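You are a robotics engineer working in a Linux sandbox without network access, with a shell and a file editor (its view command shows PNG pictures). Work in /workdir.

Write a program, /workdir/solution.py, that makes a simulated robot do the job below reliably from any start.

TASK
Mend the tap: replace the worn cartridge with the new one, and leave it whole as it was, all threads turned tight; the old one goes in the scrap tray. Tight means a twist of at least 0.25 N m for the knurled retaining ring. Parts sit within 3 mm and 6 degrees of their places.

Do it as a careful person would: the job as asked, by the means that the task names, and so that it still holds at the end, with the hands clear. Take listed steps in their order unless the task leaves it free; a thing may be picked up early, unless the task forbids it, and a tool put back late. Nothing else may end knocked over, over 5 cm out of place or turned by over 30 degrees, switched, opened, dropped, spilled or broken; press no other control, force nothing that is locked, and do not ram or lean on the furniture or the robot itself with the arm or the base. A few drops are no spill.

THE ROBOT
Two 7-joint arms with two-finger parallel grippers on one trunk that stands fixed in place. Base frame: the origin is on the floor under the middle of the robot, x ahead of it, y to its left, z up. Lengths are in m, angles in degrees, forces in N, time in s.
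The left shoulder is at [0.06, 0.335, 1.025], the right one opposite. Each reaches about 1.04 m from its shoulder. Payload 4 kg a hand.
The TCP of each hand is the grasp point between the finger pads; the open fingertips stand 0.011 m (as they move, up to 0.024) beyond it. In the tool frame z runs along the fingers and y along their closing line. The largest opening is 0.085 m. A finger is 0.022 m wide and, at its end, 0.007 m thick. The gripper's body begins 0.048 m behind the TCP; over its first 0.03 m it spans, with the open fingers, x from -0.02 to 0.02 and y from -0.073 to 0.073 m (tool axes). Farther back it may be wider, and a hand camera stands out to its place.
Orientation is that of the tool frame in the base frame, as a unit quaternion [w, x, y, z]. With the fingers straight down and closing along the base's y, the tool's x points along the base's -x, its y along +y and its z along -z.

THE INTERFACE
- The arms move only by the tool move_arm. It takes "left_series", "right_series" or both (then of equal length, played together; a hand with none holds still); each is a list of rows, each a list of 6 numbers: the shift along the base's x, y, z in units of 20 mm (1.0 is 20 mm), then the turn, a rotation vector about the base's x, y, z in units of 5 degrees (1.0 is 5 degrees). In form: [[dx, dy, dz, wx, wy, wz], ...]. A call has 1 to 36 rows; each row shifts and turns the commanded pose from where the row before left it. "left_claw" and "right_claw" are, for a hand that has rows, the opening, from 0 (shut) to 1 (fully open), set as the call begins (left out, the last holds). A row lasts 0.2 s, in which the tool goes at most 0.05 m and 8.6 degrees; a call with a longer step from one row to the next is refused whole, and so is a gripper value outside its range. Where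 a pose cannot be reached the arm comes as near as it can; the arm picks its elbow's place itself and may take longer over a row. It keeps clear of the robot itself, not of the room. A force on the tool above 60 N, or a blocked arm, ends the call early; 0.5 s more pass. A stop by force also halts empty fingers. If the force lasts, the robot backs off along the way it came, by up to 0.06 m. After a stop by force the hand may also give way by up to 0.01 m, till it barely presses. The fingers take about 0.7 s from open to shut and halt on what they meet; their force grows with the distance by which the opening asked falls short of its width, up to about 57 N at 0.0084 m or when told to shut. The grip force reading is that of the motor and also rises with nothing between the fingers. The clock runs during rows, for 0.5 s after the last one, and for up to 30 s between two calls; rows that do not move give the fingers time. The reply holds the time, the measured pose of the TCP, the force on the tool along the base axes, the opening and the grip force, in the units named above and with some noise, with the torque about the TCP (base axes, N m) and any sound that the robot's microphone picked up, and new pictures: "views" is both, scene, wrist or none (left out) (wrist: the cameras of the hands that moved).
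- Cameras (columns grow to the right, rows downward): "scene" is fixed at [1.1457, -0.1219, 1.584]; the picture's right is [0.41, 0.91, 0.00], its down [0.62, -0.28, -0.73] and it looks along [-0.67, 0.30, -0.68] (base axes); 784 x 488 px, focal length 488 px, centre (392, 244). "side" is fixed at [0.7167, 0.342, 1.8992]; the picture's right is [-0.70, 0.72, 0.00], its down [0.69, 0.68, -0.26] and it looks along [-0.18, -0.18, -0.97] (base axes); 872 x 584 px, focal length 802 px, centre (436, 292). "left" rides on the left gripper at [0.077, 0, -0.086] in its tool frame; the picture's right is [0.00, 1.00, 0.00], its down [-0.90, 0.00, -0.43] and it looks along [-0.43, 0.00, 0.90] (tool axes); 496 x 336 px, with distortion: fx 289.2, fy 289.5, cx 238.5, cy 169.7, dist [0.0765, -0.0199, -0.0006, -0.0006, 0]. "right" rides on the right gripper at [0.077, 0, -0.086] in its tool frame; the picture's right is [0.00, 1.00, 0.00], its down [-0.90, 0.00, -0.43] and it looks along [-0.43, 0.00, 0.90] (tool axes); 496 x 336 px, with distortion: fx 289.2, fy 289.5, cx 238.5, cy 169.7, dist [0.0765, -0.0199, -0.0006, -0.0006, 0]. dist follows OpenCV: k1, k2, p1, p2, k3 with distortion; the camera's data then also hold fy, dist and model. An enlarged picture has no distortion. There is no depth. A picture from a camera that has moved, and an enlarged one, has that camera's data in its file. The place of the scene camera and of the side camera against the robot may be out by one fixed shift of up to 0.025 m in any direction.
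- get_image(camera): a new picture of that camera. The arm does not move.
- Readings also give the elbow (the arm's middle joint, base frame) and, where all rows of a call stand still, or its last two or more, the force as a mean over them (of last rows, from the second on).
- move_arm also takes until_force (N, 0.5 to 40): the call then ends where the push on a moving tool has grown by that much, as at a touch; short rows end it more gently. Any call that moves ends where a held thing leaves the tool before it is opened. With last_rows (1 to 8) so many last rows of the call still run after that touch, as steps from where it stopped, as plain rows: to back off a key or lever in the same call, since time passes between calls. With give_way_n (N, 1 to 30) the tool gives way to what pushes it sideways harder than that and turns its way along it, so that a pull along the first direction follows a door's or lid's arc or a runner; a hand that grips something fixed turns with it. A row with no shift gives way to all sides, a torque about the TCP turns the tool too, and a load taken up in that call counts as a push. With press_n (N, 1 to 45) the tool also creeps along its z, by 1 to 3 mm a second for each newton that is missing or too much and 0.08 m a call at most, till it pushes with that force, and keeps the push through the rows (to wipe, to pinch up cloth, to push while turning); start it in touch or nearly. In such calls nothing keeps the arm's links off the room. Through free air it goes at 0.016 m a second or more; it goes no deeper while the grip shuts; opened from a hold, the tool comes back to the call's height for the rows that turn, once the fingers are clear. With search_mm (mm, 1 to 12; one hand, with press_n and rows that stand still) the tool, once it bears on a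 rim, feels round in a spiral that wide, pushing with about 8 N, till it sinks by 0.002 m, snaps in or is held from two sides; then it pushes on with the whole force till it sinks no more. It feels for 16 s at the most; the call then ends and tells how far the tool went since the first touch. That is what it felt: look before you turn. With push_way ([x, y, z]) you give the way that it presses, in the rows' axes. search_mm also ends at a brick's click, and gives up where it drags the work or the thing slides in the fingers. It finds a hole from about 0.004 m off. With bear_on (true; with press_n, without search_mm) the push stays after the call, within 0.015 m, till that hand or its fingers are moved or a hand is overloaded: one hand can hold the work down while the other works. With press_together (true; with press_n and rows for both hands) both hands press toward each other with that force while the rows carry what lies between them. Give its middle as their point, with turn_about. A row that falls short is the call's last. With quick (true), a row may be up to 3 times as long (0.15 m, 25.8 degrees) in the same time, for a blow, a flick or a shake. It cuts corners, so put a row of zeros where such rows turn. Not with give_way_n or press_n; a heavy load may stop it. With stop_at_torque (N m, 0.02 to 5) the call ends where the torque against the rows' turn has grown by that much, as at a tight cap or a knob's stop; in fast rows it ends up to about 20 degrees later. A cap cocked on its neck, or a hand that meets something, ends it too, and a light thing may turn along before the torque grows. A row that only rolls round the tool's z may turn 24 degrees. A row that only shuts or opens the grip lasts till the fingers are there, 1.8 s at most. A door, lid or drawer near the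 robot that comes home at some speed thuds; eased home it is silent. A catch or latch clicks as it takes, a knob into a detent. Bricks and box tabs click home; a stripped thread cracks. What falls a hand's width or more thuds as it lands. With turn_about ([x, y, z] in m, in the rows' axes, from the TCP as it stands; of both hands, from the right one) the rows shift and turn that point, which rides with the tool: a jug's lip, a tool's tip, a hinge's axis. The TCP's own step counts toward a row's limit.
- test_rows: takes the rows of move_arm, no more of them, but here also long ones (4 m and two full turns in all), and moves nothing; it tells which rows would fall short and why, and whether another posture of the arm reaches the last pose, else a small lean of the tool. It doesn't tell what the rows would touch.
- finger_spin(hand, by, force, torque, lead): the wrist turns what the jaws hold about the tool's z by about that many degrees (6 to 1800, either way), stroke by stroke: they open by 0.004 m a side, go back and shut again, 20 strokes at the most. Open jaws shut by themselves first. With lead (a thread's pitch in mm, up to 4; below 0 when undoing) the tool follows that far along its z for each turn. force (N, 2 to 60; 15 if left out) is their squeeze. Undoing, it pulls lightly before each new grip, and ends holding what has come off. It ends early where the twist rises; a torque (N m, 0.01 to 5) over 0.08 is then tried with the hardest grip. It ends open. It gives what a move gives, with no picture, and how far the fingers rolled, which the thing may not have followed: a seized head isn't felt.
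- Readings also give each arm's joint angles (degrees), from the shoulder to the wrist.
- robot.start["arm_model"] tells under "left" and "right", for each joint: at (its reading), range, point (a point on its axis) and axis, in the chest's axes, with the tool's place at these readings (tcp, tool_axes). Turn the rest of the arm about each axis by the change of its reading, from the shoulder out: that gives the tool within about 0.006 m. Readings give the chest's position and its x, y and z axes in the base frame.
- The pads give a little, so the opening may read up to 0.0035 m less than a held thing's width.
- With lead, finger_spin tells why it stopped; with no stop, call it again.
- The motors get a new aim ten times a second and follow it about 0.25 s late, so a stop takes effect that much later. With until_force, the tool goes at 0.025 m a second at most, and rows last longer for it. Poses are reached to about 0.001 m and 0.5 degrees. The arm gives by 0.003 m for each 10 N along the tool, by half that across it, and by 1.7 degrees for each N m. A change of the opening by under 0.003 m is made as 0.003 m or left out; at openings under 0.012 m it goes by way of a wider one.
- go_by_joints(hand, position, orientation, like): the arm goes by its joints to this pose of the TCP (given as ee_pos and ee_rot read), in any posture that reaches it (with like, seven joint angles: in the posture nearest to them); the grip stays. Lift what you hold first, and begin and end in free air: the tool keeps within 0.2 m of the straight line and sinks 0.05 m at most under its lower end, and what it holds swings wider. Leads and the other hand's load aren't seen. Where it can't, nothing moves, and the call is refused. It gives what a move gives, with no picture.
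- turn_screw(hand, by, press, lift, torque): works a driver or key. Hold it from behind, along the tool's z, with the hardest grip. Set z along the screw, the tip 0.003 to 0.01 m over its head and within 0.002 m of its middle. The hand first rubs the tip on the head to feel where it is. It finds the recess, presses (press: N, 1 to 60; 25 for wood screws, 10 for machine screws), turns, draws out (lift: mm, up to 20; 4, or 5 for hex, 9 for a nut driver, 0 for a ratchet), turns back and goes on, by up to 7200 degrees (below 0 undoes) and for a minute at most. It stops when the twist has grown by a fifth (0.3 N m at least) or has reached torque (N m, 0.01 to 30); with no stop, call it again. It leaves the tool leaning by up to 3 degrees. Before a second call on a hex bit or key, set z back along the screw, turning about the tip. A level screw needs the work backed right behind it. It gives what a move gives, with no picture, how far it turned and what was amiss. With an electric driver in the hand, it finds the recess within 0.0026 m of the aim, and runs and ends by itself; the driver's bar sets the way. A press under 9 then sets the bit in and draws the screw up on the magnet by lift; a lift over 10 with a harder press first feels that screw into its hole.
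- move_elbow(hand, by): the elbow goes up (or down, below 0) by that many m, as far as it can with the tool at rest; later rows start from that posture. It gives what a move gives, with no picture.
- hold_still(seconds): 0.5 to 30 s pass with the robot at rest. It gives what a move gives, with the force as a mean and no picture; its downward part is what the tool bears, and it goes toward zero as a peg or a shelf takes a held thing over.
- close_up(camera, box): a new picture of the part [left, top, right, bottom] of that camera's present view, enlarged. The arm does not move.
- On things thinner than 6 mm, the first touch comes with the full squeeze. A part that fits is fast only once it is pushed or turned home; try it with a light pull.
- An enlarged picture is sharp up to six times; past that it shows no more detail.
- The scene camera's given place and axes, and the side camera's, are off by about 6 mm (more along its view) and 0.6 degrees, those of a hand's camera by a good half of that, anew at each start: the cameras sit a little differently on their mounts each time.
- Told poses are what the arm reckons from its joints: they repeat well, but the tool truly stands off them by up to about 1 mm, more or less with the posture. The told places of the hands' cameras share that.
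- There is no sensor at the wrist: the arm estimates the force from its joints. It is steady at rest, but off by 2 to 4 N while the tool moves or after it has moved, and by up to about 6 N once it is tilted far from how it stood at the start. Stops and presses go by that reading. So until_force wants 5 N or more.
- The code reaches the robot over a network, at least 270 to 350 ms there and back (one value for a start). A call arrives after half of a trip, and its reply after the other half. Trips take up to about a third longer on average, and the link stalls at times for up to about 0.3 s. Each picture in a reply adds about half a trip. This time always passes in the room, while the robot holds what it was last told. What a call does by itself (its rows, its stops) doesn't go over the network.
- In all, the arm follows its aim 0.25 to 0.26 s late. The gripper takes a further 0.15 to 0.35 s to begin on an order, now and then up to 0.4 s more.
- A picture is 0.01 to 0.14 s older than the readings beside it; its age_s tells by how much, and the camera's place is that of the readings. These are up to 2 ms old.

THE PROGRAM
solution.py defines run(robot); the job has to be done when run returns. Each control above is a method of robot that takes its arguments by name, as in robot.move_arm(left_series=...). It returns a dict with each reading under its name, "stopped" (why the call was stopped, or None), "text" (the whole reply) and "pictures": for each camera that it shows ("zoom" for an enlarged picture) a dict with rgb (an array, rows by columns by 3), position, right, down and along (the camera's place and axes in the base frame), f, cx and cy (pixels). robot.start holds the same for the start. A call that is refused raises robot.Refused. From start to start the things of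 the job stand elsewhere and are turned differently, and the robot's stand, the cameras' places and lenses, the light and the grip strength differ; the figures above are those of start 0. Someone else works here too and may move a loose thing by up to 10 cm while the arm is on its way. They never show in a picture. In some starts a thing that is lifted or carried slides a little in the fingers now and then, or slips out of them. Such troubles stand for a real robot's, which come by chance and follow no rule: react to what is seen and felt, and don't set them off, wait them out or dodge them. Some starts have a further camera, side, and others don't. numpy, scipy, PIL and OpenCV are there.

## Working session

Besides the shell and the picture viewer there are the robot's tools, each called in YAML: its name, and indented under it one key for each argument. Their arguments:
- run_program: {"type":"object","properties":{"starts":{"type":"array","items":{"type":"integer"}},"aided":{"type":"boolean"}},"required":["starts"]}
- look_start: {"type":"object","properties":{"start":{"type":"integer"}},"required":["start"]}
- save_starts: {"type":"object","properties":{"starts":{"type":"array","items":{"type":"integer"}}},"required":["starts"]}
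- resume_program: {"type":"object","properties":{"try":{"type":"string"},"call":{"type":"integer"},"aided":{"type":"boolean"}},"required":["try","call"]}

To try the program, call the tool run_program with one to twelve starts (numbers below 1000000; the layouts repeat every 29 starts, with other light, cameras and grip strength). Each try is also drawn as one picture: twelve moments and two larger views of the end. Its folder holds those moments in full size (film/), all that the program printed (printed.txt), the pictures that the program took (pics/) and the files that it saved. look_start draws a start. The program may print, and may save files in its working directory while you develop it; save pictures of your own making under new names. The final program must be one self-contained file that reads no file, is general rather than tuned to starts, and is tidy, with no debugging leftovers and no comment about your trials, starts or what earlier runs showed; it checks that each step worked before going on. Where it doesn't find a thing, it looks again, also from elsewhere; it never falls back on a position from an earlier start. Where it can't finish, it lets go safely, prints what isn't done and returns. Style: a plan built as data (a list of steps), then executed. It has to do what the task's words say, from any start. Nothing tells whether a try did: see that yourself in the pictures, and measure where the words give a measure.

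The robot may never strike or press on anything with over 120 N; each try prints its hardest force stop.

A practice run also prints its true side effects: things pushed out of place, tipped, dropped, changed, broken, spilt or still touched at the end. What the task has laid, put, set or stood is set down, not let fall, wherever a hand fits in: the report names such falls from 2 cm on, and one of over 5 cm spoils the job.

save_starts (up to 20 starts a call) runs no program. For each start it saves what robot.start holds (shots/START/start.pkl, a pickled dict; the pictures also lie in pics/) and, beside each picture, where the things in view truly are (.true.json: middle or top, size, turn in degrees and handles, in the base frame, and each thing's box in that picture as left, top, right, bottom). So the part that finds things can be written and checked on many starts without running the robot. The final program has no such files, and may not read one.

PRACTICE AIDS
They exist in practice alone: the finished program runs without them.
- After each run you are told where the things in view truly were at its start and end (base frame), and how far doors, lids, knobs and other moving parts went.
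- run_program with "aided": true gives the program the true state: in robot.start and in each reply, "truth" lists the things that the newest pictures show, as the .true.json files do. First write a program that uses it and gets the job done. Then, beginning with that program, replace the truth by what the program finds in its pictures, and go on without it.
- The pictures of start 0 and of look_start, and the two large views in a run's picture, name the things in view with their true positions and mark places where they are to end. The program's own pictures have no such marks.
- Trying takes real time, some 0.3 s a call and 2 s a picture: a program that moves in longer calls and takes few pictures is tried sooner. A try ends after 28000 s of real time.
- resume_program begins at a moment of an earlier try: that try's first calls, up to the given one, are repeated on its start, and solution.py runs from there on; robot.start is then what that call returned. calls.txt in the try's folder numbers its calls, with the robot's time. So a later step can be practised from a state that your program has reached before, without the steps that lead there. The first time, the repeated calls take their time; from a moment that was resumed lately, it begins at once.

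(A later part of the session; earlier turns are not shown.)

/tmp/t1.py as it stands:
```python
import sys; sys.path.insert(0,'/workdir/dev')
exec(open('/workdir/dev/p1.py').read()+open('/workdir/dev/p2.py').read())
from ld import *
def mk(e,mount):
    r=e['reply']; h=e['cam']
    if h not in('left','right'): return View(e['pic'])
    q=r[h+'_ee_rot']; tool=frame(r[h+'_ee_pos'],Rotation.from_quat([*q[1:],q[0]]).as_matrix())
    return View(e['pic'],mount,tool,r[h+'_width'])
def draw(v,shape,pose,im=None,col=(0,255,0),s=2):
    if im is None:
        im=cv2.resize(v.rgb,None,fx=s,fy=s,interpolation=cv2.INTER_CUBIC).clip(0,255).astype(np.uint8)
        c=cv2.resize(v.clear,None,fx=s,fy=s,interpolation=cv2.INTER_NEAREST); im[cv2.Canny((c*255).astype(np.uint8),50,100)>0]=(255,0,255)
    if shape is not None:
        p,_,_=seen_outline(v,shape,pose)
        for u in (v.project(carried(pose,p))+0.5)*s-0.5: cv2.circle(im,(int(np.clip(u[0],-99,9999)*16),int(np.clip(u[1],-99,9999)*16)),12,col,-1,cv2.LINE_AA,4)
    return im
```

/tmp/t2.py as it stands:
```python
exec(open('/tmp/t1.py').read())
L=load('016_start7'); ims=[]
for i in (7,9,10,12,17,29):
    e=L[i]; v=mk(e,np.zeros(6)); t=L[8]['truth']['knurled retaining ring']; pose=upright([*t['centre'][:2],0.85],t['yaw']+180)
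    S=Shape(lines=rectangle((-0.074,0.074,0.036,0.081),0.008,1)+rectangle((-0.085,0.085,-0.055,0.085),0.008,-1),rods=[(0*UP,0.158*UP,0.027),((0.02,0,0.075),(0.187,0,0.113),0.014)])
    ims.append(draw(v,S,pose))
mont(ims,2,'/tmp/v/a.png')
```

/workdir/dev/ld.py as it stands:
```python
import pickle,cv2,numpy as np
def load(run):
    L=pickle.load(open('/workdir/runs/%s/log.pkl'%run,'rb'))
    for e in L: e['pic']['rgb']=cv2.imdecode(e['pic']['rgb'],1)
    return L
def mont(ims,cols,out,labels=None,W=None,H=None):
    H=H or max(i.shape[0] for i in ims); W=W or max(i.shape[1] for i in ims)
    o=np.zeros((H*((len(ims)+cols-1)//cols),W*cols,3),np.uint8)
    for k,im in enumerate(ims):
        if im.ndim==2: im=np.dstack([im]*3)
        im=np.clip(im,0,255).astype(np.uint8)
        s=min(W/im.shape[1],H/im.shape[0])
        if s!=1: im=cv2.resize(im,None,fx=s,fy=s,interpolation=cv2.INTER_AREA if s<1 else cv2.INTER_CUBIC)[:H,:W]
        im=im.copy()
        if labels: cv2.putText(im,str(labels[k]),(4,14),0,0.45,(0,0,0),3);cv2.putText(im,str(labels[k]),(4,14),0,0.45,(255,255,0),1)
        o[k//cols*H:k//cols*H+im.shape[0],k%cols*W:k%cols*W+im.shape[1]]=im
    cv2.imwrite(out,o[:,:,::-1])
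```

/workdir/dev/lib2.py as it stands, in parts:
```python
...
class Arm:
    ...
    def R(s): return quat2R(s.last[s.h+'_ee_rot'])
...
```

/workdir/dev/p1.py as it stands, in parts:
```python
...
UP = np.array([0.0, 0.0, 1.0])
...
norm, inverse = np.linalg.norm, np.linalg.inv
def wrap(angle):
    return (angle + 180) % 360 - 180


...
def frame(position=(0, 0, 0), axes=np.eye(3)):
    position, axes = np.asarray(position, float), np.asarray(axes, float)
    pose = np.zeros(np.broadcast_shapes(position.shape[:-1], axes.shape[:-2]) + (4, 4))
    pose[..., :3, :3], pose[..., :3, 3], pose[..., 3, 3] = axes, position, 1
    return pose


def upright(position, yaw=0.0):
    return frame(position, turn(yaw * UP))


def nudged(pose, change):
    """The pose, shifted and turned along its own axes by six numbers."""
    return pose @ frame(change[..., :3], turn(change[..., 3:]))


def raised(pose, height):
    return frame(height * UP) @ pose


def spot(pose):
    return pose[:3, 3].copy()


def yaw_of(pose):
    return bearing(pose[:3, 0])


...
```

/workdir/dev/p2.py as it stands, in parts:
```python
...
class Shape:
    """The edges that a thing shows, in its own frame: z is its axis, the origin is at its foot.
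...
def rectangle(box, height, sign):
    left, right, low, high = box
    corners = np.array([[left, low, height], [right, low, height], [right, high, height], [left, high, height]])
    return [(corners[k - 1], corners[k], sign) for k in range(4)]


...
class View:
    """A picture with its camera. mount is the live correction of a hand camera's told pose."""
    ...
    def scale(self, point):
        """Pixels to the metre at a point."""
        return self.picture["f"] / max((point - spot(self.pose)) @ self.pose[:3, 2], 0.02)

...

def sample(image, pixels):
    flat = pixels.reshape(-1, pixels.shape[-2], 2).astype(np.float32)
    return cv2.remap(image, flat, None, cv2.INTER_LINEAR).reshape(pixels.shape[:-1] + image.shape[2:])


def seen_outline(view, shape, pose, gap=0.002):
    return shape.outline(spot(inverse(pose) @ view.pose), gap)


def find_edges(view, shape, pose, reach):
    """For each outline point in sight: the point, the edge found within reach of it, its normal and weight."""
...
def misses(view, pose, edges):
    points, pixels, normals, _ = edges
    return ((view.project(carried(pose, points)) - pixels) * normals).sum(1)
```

```bash
cd /workdir; python - <<'E'
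import re
s=open('/tmp/t1.py').read()
a=s.index('def mk'); b=s.index('def draw')
s=s[:a]+'''c_,s_=np.cos(np.radians(25.5)),np.sin(np.radians(25.5))
CAM=frame([0.077,0,-0.086],np.array([[0,1,0],[-c_,0,-s_],[-s_,0,c_]]).T)
WID={'calib':.085,'survey':.085,'start':.085,'far_mixe':.062,'pre_mixe':.062,'hold_mixe':.0392,'set_mixe':.062,'far_knur':.07,'pre_knur':.072,'hold_knur':.0493,'set_knur':.072,'far_worn':.046,'hold_worn':.024,'pre_tray':.024,'set_worn':.047,'far_new ':.046,'pre_new ':.046,'hold_new ':.024,'set_new':.047,'set_tight':.068,'set_handle_tap':.064,'end':.085,'slipped':.076}
def mk(e,mount):
    h=e['cam']
    if h not in('left','right'): return View(e['pic'])
    return View(e['pic'],mount,View(e['pic']).told@inverse(CAM),WID[e['tag']])
'''+s[b:]
open('/tmp/t1.py','w').write(s)
E
python /tmp/t2.py; python - <<'E'
import pickle,numpy as np
for s in (0,3,7,9,12):
    S=pickle.load(open('/workdir/shots/%d/start.pkl'%s,'rb')); p=S['pictures']['left']
    from scipy.spatial.transform import Rotation as R
    q=S['left_ee_rot']; M=R.from_quat([*q[1:],q[0]]).as_matrix()
    print(M.T@(p['position']-np.array(S['left_ee_pos'])),M.T@p['along'],p['f'],p['cx'],p['cy'],p['rgb'].shape)
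E
```

```text
[ 0.0764 -0.0004 -0.0851] [-0.4291 -0.001   0.9033] 289.2 238.5 169.7 (336, 496, 3)
[ 0.07629862  0.000682   -0.08530138] [-0.42950575  0.00334719  0.90309425] 289.2 238.5 169.7 (336, 496, 3)
[ 0.07675883 -0.00047782 -0.08520724] [-4.29699080e-01 -1.69671973e-04  9.03029868e-01] 289.2 238.5 169.7 (336, 496, 3)
[ 0.07707104  0.00087104 -0.08544446] [-0.43110554 -0.00200554  0.90233739] 289.2 238.5 169.7 (336, 496, 3)
[ 0.07725778 -0.0003     -0.08570972] [-4.28790155e-01  7.00000000e-04  9.03322380e-01] 289.2 238.5 169.7 (336, 496, 3)
```

View /tmp/v/a.png

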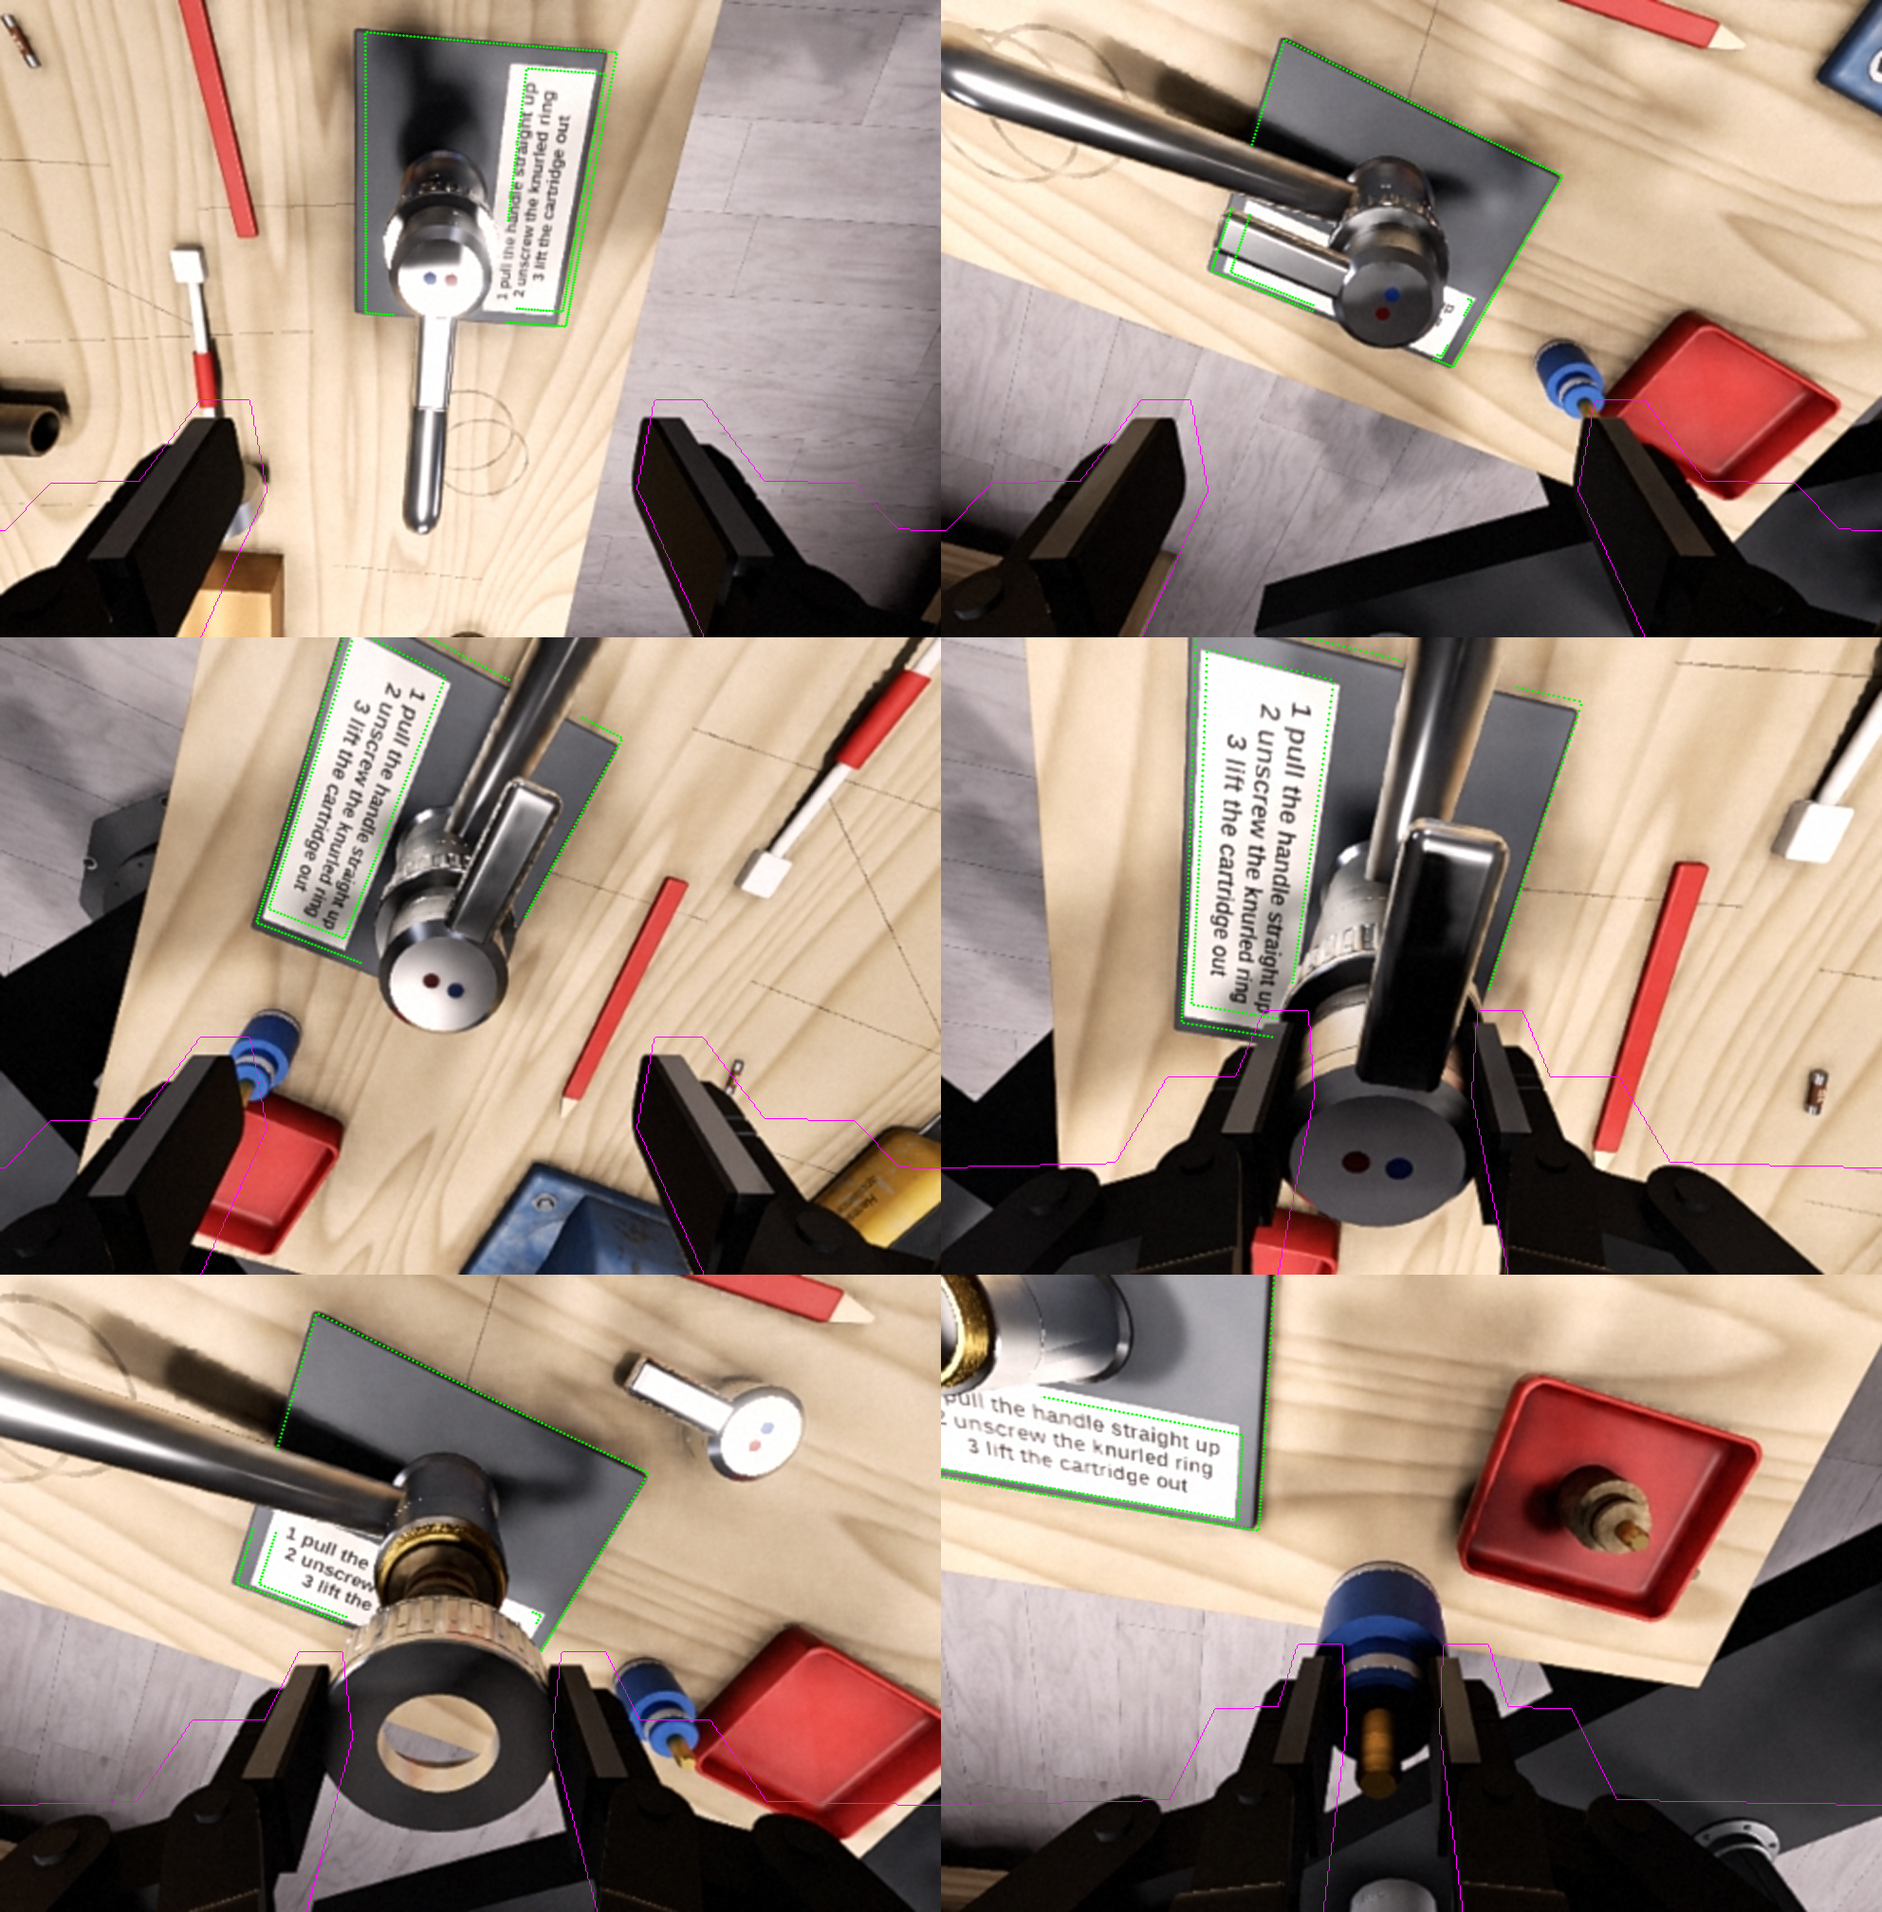

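```bash
cd /workdir; cat >> dev/p2.py <<'E'


def refine(views, shape, start, play, reaches=(0.003, 0.002, 0.001, 0.001), mount_play=None):
    """Fit a pose to the edges, and give it with the share of the outline that lies on one.

    play says how far the pose may be out, along and about its own axes. With mount_play the
    correction of the camera's mount is fitted too.
    """
    mount = views[0].mount
    values = np.zeros(6) if mount_play is None else np.r_[np.zeros(6), mount / mount_play]

    def apply(values):
        if mount_play is not None:
            mount[:] = values[6:] * mount_play
        return nudged(start, values[:6] * play)

    def errors(values):
        pose = apply(values)
        gaps = np.concatenate([misses(view, pose, found) for view, found in zip(views, edges)])
        return np.r_[weights * gaps / np.sqrt(1 + np.abs(gaps) / slack + (gaps / slack) ** 2 / 4), values]

    for reach in reaches:
        edges = [find_edges(view, shape, apply(values), reach) for view in views]
        weights = np.concatenate([found[3] for found in edges]) * 2
        slack = max(0.5, reach * views[0].scale(spot(start)) / 2)
        values = least_squares(errors, values, max_nfev=8).x
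    pose = apply(values)
    on_edge = np.concatenate([(found[3] > 0) & (np.abs(misses(view, pose, found)) < 0.8)
                              for view, found in zip(views, edges)])
    return pose, on_edge.sum() / max(len(on_edge), 40)
E
cat > /tmp/t3.py <<'E'
exec(open('/tmp/t1.py').read())
RUNS=['015_start0','015_start2','016_start0','016_start3','016_start7','016_start9']
MP=np.r_[[0.003]*3,[0.35]*3]
def mkshape(d): return Shape(lines=rectangle(d[:4],0.008,1)+rectangle(d[4:],0.008,-1),rods=[(0*UP,0.158*UP,0.027),((0.02,0,0.075),(0.187,0,0.113),0.014),((0,0,0.153),(0.064,0,0.158),0.011)])
d=np.array([-0.0775,0.0775,0.031,0.081,-0.085,0.085,-0.055,0.085])
for run in RUNS:
    L=load(run); mount=np.zeros(6); E=[e for e in L if e['tag'] in('calib','far_mixe')][:5]
    t=E[-1]['truth']['knurled retaining ring']; true=upright([*t['centre'][:2],0.85],t['yaw']+180)
    V=[mk(e,mount) for e in E]; S=mkshape(d)
    pose,q=refine(V,S,true,np.array([.01,.01,.0005,0,0,3]),(0.008,0.006,0.004,0.002,0.001,0.001),MP)
    print(run,'q %.2f'%q,'err',np.round(spot(inverse(true)@pose)*1000,2),round(wrap(yaw_of(pose)-yaw_of(true)),2),'mount',np.round(mount[:3]*1000,1),np.round(mount[3:],2))
    # per side offsets in mm
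    out=[]
    for k,l in enumerate(S.lines):
        o=[]
        for v in V:
            ed=find_edges(v,Shape(lines=[l],rods=S.rods),pose,0.003) if 1 else 0
            m=ed[3]>0.3
            if m.sum()>5:
                n=np.cross(UP,(l[1]-l[0])/norm(l[1]-l[0])); a=misses(v,pose,ed); b=misses(v,pose@frame(n*1e-3),ed)
                o.append(np.median((-a/(b-a))[m]))
        out.append(np.round(o,1).tolist())
    print('    ',out)
E
python /tmp/t3.py
```

```text
015_start0 q 0.76 err [-1.02  0.92  0.18] -0.02 mount [-1.6 -4.2  4.8] [0.41 0.21 0.15]Traceback (most recent call last):
  File "/tmp/t3.py", line 17, in <module>
    ed=find_edges(v,Shape(lines=[l],rods=S.rods),pose,0.003) if 1 else 0
       ~~~~~~~~~~^^^^^^^^^^^^^^^^^^^^^^^^^^^^^^^^^^^^^^^^^^^
  File "<string>", line 222, in find_edges
  File "<string>", line 222, in <genexpr>
  File "<string>", line 207, in sample
cv2.error: OpenCV(4.12.0) /io/opencv/modules/imgproc/src/imgwarp.cpp:1703: error: (-215:Assertion failed) !_map1.empty() in function 'remap'
```

```bash
cd /workdir; python - <<'E'
s=open('dev/p2.py').read()
s=s.replace('''def sample(image, pixels):
    flat = pixels.reshape(-1, pixels.shape[-2], 2).astype(np.float32)
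    return cv2.remap(image, flat, None, cv2.INTER_LINEAR).reshape(pixels.shape[:-1] + image.shape[2:])
''','''def sample(image, pixels):
    """The image at these pixels; zero outside it."""
    shape = pixels.shape[:-1] + image.shape[2:]
    if not pixels.size:
        return np.zeros(shape, np.float32)
    flat = pixels.reshape(-1, pixels.shape[-2], 2).astype(np.float32)
    return cv2.remap(image, flat, None, cv2.INTER_LINEAR).reshape(shape)
''')
open('dev/p2.py','w').write(s)
E
python /tmp/t3.py
```

```text
015_start0 q 0.76 err [-1.02  0.92  0.18] -0.02 mount [-1.6 -4.2  4.8] [0.41 0.21 0.15]
     [[2.1, 2.4, 2.1], [0.5, 0.5, 1.5], [1.6, 1.1, 2.1], [0.8, 0.8, -0.3], [-0.1, 0.1, -0.3, 0.9], [-0.2, -0.3, -0.2, -0.0], [-0.2, -0.2, 0.0, -0.0], [-0.1, 0.0, -0.1, -0.0]]
015_start2 q 0.12 err [11.91 -4.9   0.08] 7.1 mount [2.2 2.4 4.1] [0.57 0.07 0.39]
     [[0.5, 2.2], [-0.6, -0.0], [0.1, -0.8, -1.2, 0.8], [0.8, -0.3, 0.1], [-1.5, 3.2], [0.5], [0.3, 1.3, -1.3, 1.1, 0.0], [0.3, 1.6]]
016_start0 q 0.76 err [-1.05  0.91  0.17] -0.04 mount [-2.  -5.   4.8] [0.29 0.25 0.15]
     [[2.1, 2.3, 2.2, 2.4], [0.5, 0.5, 1.4, 1.3], [1.6, 1.1, 2.1], [0.8, 0.8, -0.2, -0.1], [-0.0, 0.1, -0.2, 0.9, -0.2], [-0.2, -0.4, -0.2, 0.0, -0.0], [-0.2, -0.2, 0.0, -0.1, -0.0], [-0.1, 0.1, -0.0, -0.0, 0.1]]
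016_start3 q 0.83 err [1.07 1.02 0.79] -0.01 mount [-2.3 -3.3  8.4] [ 0.22 -0.11 -0.05]
     [[2.3, 2.1, 1.1, 0.7, 0.8], [0.8, 1.3, 1.5, 0.8, 0.8], [1.2, 2.5, 2.5], [0.2, -0.4, -0.8, 0.2, 0.2], [0.0, -0.3, 0.1, -0.0, 0.2], [-0.3, -0.2, -0.2, -0.0, 0.0], [-0.5, -0.4, 0.2, 0.2, 0.1], [0.1, -0.2, -0.7, -0.0, 0.1]]
016_start7 q 0.84 err [-1.44 -2.12  0.17] -0.44 mount [ 1.2 -1.9  3.5] [-0.04  0.42  0.25]
     [[2.4, 2.4, 1.3, 1.3, 1.0], [0.8, 1.3, 0.7, 1.1], [1.1, 2.4, 2.7], [0.4, -0.1, -0.3, 0.5, 0.1], [-0.0, 0.0, -0.3, 0.1, -0.0], [-0.2, -0.0, -0.3, -0.2, 0.1], [-0.6, -0.4, 0.0, -0.0, 0.2], [0.1, -0.2, -0.2, 0.1, -0.1]]
016_start9 q 0.80 err [-0.05 -1.13  0.23] 0.07 mount [-0.1 -4.5  5.3] [ 0.03 -0.37 -0.  ]
     [[2.7, 1.6, 1.1, 2.4], [1.1, 1.1, 1.9, 1.1, 1.4], [1.3, 0.8, 2.7], [0.3, 0.3, -0.7, 0.3, -0.0], [-0.0, 0.3, -0.2, -0.3, -0.1], [-0.0, -0.2, -0.1, 0.0, 0.1], [-0.3, -0.7, -0.0, 0.0, 0.0], [-0.2, 0.1, -0.8, -0.1, -0.2]]
```

```bash
cd /workdir; cat > /tmp/t4.py <<'E'
exec(open('/tmp/t1.py').read())
RUNS=['016_start0','016_start3','016_start7','016_start9','015_start2']
MP=np.r_[[0.003]*3,[0.35]*3]
rods=[(0*UP,0.122*UP,0.025),(0*UP,0.154*UP,0.02),((0.02,0,0.075),(0.187,0,0.113),0.014),((0.02,0,0.151),(0.064,0,0.156),0.011)]
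G=dict(l0=-0.076,l1=0.076,l2=0.032,l3=0.081,lz=0.010,p0=-0.085,p1=0.085,p2=-0.055,p3=0.085,pz=0.009,hr=0.0165)
def feats(G,eye):
    F=rectangle([G['l%d'%i] for i in range(4)],G['lz'],1)
    for a,b,s in rectangle([G['p%d'%i] for i in range(4)],G['pz'],-1):
        if np.cross(b-a,eye-a)[2]>0.01*norm(b-a): F.append((a,b,s))
    return [Shape(lines=[f],rods=rods) for f in F]+[Shape(rims=[(G['hr'],0.158)],rods=rods[3:])]
D=[]
for run in RUNS:
    L=load(run); mount=np.zeros(6); E=[e for e in L if e['tag'] in('calib','far_mixe')][:5]
    E=[e for e in E if 'knurled retaining ring' in e['truth']]
    print(run,[(e['truth']['knurled retaining ring']['centre'][:2],e['truth']['knurled retaining ring']['yaw']) for e in E])
    t=E[-1]['truth']['knurled retaining ring']; true=upright([*t['centre'][:2],0.85],t['yaw']+180)
    E=[e for e in E if e['truth']['knurled retaining ring']==t]
    V=[mk(e,mount) for e in E]; S=Shape(lines=rectangle([G['l%d'%i] for i in range(4)],G['lz'],1)+rectangle([G['p%d'%i] for i in range(4)],G['pz'],-1),rods=rods)
    pose,q=refine(V,S,true,np.array([.003,.003,.0005,0,0,1]),(0.008,0.006,0.004,0.002,0.001,0.001),MP)
    print(q,np.round(mount,3))
    if q>0.5: D.append(dict(V=V,mount=mount,true=true,ch=np.r_[spot(inverse(true)@pose)[:2],wrap(yaw_of(pose)-yaw_of(true))]))
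keys=list(G)
def pose_of(d): return nudged(d['true'],np.r_[d['ch'][:2],0,0,0,d['ch'][2]])
for it in range(4):
    OB=[]
    for d in D:
        pose=pose_of(d)
        for v in d['V']:
            eye=spot(inverse(pose)@v.pose); F=feats(G,eye)
            for i,f in enumerate(F):
                try: ed=find_edges(v,f,pose,0.002 if it<2 else 0.001)
                except Exception: continue
                if len(ed[0])==0: continue
                J=np.zeros((len(ed[0]),3,len(keys)))
                for j,k in enumerate(keys):
                    if f.rims:
                        if k=='hr': J[:,:2,j]=ed[0][:,:2]/G['hr']
                    else:
                        F2=feats({**G,k:G[k]+1e-6},eye); J[:,:,j]=((F2[i].lines[0][0]+F2[i].lines[0][1])-(f.lines[0][0]+f.lines[0][1]))/2e-6
                OB.append((d,v,ed,J,0 if f.rims else f.lines[0][2]))
    def res(x):
        g=x[:len(keys)]*1e-3; r=[x[:len(keys)]/5]
        for i,d in enumerate(D):
            y=x[len(keys)+1+9*i:][:9]; d['mount'][:]=y[:6]*MP; d['ch']=y[6:]*[.001,.001,.5]; d['pose']=pose_of(d); r.append(y*2)
        for d,v,ed,J,sg in OB:
            m=misses(v,d['pose'],(ed[0]+J@g,*ed[1:]))-sg*x[len(keys)]; r.append(ed[3]*2*m/np.sqrt(1+(m/0.5)**2))
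        return np.concatenate(r)
    x0=np.r_[np.zeros(len(keys)+1),np.concatenate([np.r_[d['mount']/MP,d['ch']/[.001,.001,.5]] for d in D])]
    o=least_squares(res,x0,max_nfev=8); res(o.x)
    for j,k in enumerate(keys): G[k]+=o.x[j]*1e-3
    print({k:round(float(v)*1000,2) for k,v in G.items()},'bias',round(o.x[len(keys)],2),'rms',np.sqrt(np.mean(o.fun**2)).round(3))
for d in D: print(np.round(d['mount'][:3]*1000,1),np.round(d['mount'][3:],2),np.round(d['ch']*[1000,1000,1],2))
pickle.dump([(d['mount'],d['ch']) for d in D],open('/tmp/mounts.pkl','wb'))
E
time python /tmp/t4.py
```

```text
016_start0 [([0.583, 0.329], -45.0), ([0.583, 0.329], -45.0), ([0.583, 0.329], -45.0), ([0.583, 0.329], -45.0), ([0.583, 0.329], -45.0)]
0.9276859504132231 [-0.002 -0.006  0.003  0.057  0.295  0.178]
016_start3 [([0.612, 0.053], -135.0), ([0.612, 0.053], -135.0), ([0.612, 0.053], -135.0), ([0.612, 0.053], -135.0), ([0.612, 0.053], -135.0)]
0.9491032476975279 [-0.003 -0.003  0.008  0.323 -0.025  0.03 ]
016_start7 [([0.612, 0.124], -135.0), ([0.612, 0.124], -135.0), ([0.612, 0.124], -135.0), ([0.612, 0.124], -135.0), ([0.612, 0.124], -135.0)]
0.9454008853910477 [ 0.001 -0.001  0.003 -0.024  0.423  0.244]
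016_start9 [([0.645, -0.23], -90.0), ([0.645, -0.23], -90.0), ([0.645, -0.23], -90.0), ([0.645, -0.23], -90.0), ([0.645, -0.23], -90.0)]
0.9411483253588516 [-0.    -0.004  0.004  0.101 -0.366 -0.026]
015_start2 [([0.541, -0.088], -135.0), ([0.541, -0.088], -135.0), ([0.541, -0.088], -135.0), ([0.541, -0.088], -135.0), ([0.664, -0.183], -56.0)]
0.09302325581395349 [ 0.003 -0.006  0.015 -0.007 -0.26   0.042]
{'l0': -75.7, 'l1': 75.68, 'l2': 32.07, 'l3': 80.86, 'lz': 11.63, 'p0': -85.59, 'p1': 85.61, 'p2': -55.32, 'p3': 85.66, 'pz': 9.3, 'hr': 16.19} bias -0.03 rms 0.333
{'l0': -75.66, 'l1': 75.65, 'l2': 32.08, 'l3': 80.85, 'lz': 11.84, 'p0': -85.56, 'p1': 85.59, 'p2': -55.29, 'p3': 85.65, 'pz': 9.52, 'hr': 16.11} bias -0.03 rms 0.323
{'l0': -75.65, 'l1': 75.65, 'l2': 32.08, 'l3': 80.84, 'lz': 11.86, 'p0': -85.55, 'p1': 85.58, 'p2': -55.29, 'p3': 85.64, 'pz': 9.54, 'hr': 16.1} bias -0.02 rms 0.322
{'l0': -75.66, 'l1': 75.65, 'l2': 32.08, 'l3': 80.84, 'lz': 11.86, 'p0': -85.56, 'p1': 85.58, 'p2': -55.3, 'p3': 85.64, 'pz': 9.53, 'hr': 16.1} bias -0.03 rms 0.322
[-1.3 -4.9  1.4] [0.13 0.14 0.1 ] [-1.01  0.73 -0.01]
[-2.8 -2.9  6.2] [ 0.2  -0.02 -0.05] [0.99 0.91 0.07]
[ 0.9 -0.4  0.4] [0.07 0.5  0.12] [-1.45 -2.24 -0.26]
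[-0.2 -3.8  2. ] [ 0.01 -0.35 -0.02] [-0.04 -1.12  0.12]
real	0m23.139s
user	0m27.850s
sys	0m0.292s
```

```bash
cd /workdir; cat > /tmp/t5.py <<'E'
exec(open('/tmp/t1.py').read())
M=pickle.load(open('/tmp/mounts.pkl','rb')); mount=M[0][0]
def pv(f,mount): 
    p=pickle.load(open('/workdir/runs/'+f+'.pkl','rb')); return View(p,mount)
NEW=Shape(rims=[(.0175,.0025),(.0175,.007),(.0175,.035),(.012,.044),(.012,.050),(.012,.054),(.0035,.071)],walls=[(.0175,0,.035),(.012,.035,.054),(.0045,.054,.069)])
ims=[]
V=[pv('002_start0/my_znew',mount),pv('002_start0/my_znew2',mount)]
p,q=refine(V,Shape(walls=NEW.walls,rims=[(.0175,.035),(.0035,.071)]),upright([0.637,0.143,0.85]),np.array([.003,.003,.0003,0,0,0])); print(spot(p),q)
for v in V: ims.append(draw(v,NEW,p))
HANDLE=Shape(rims=[(.0161,.034),(.020,.030)],walls=[(.02,0,.030)],lines=[((.02,y,.033),(.058,y,.034),0) for y in(-.008,.008)])
RING=Shape(rims=[(.0245,.020),(.013,.020)],walls=[(.0252,0,.019)],rods=[(0.02*UP,0.05*UP,0.02)])
for f in('ztop','ztilt'):
    v=pv('002_start0/my_'+f,mount); P=upright([0.583,0.329,0.974],135)@frame([-.001,.0007,0]); im=draw(v,HANDLE,P); ims.append(draw(v,RING,raised(P,-0.022),im,(255,0,0)))
mont(ims,2,'/tmp/v/a.png')
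E
python /tmp/t5.py
```

```text
[0.63633754 0.14245849 0.85011158] 0.6623376623376623
```

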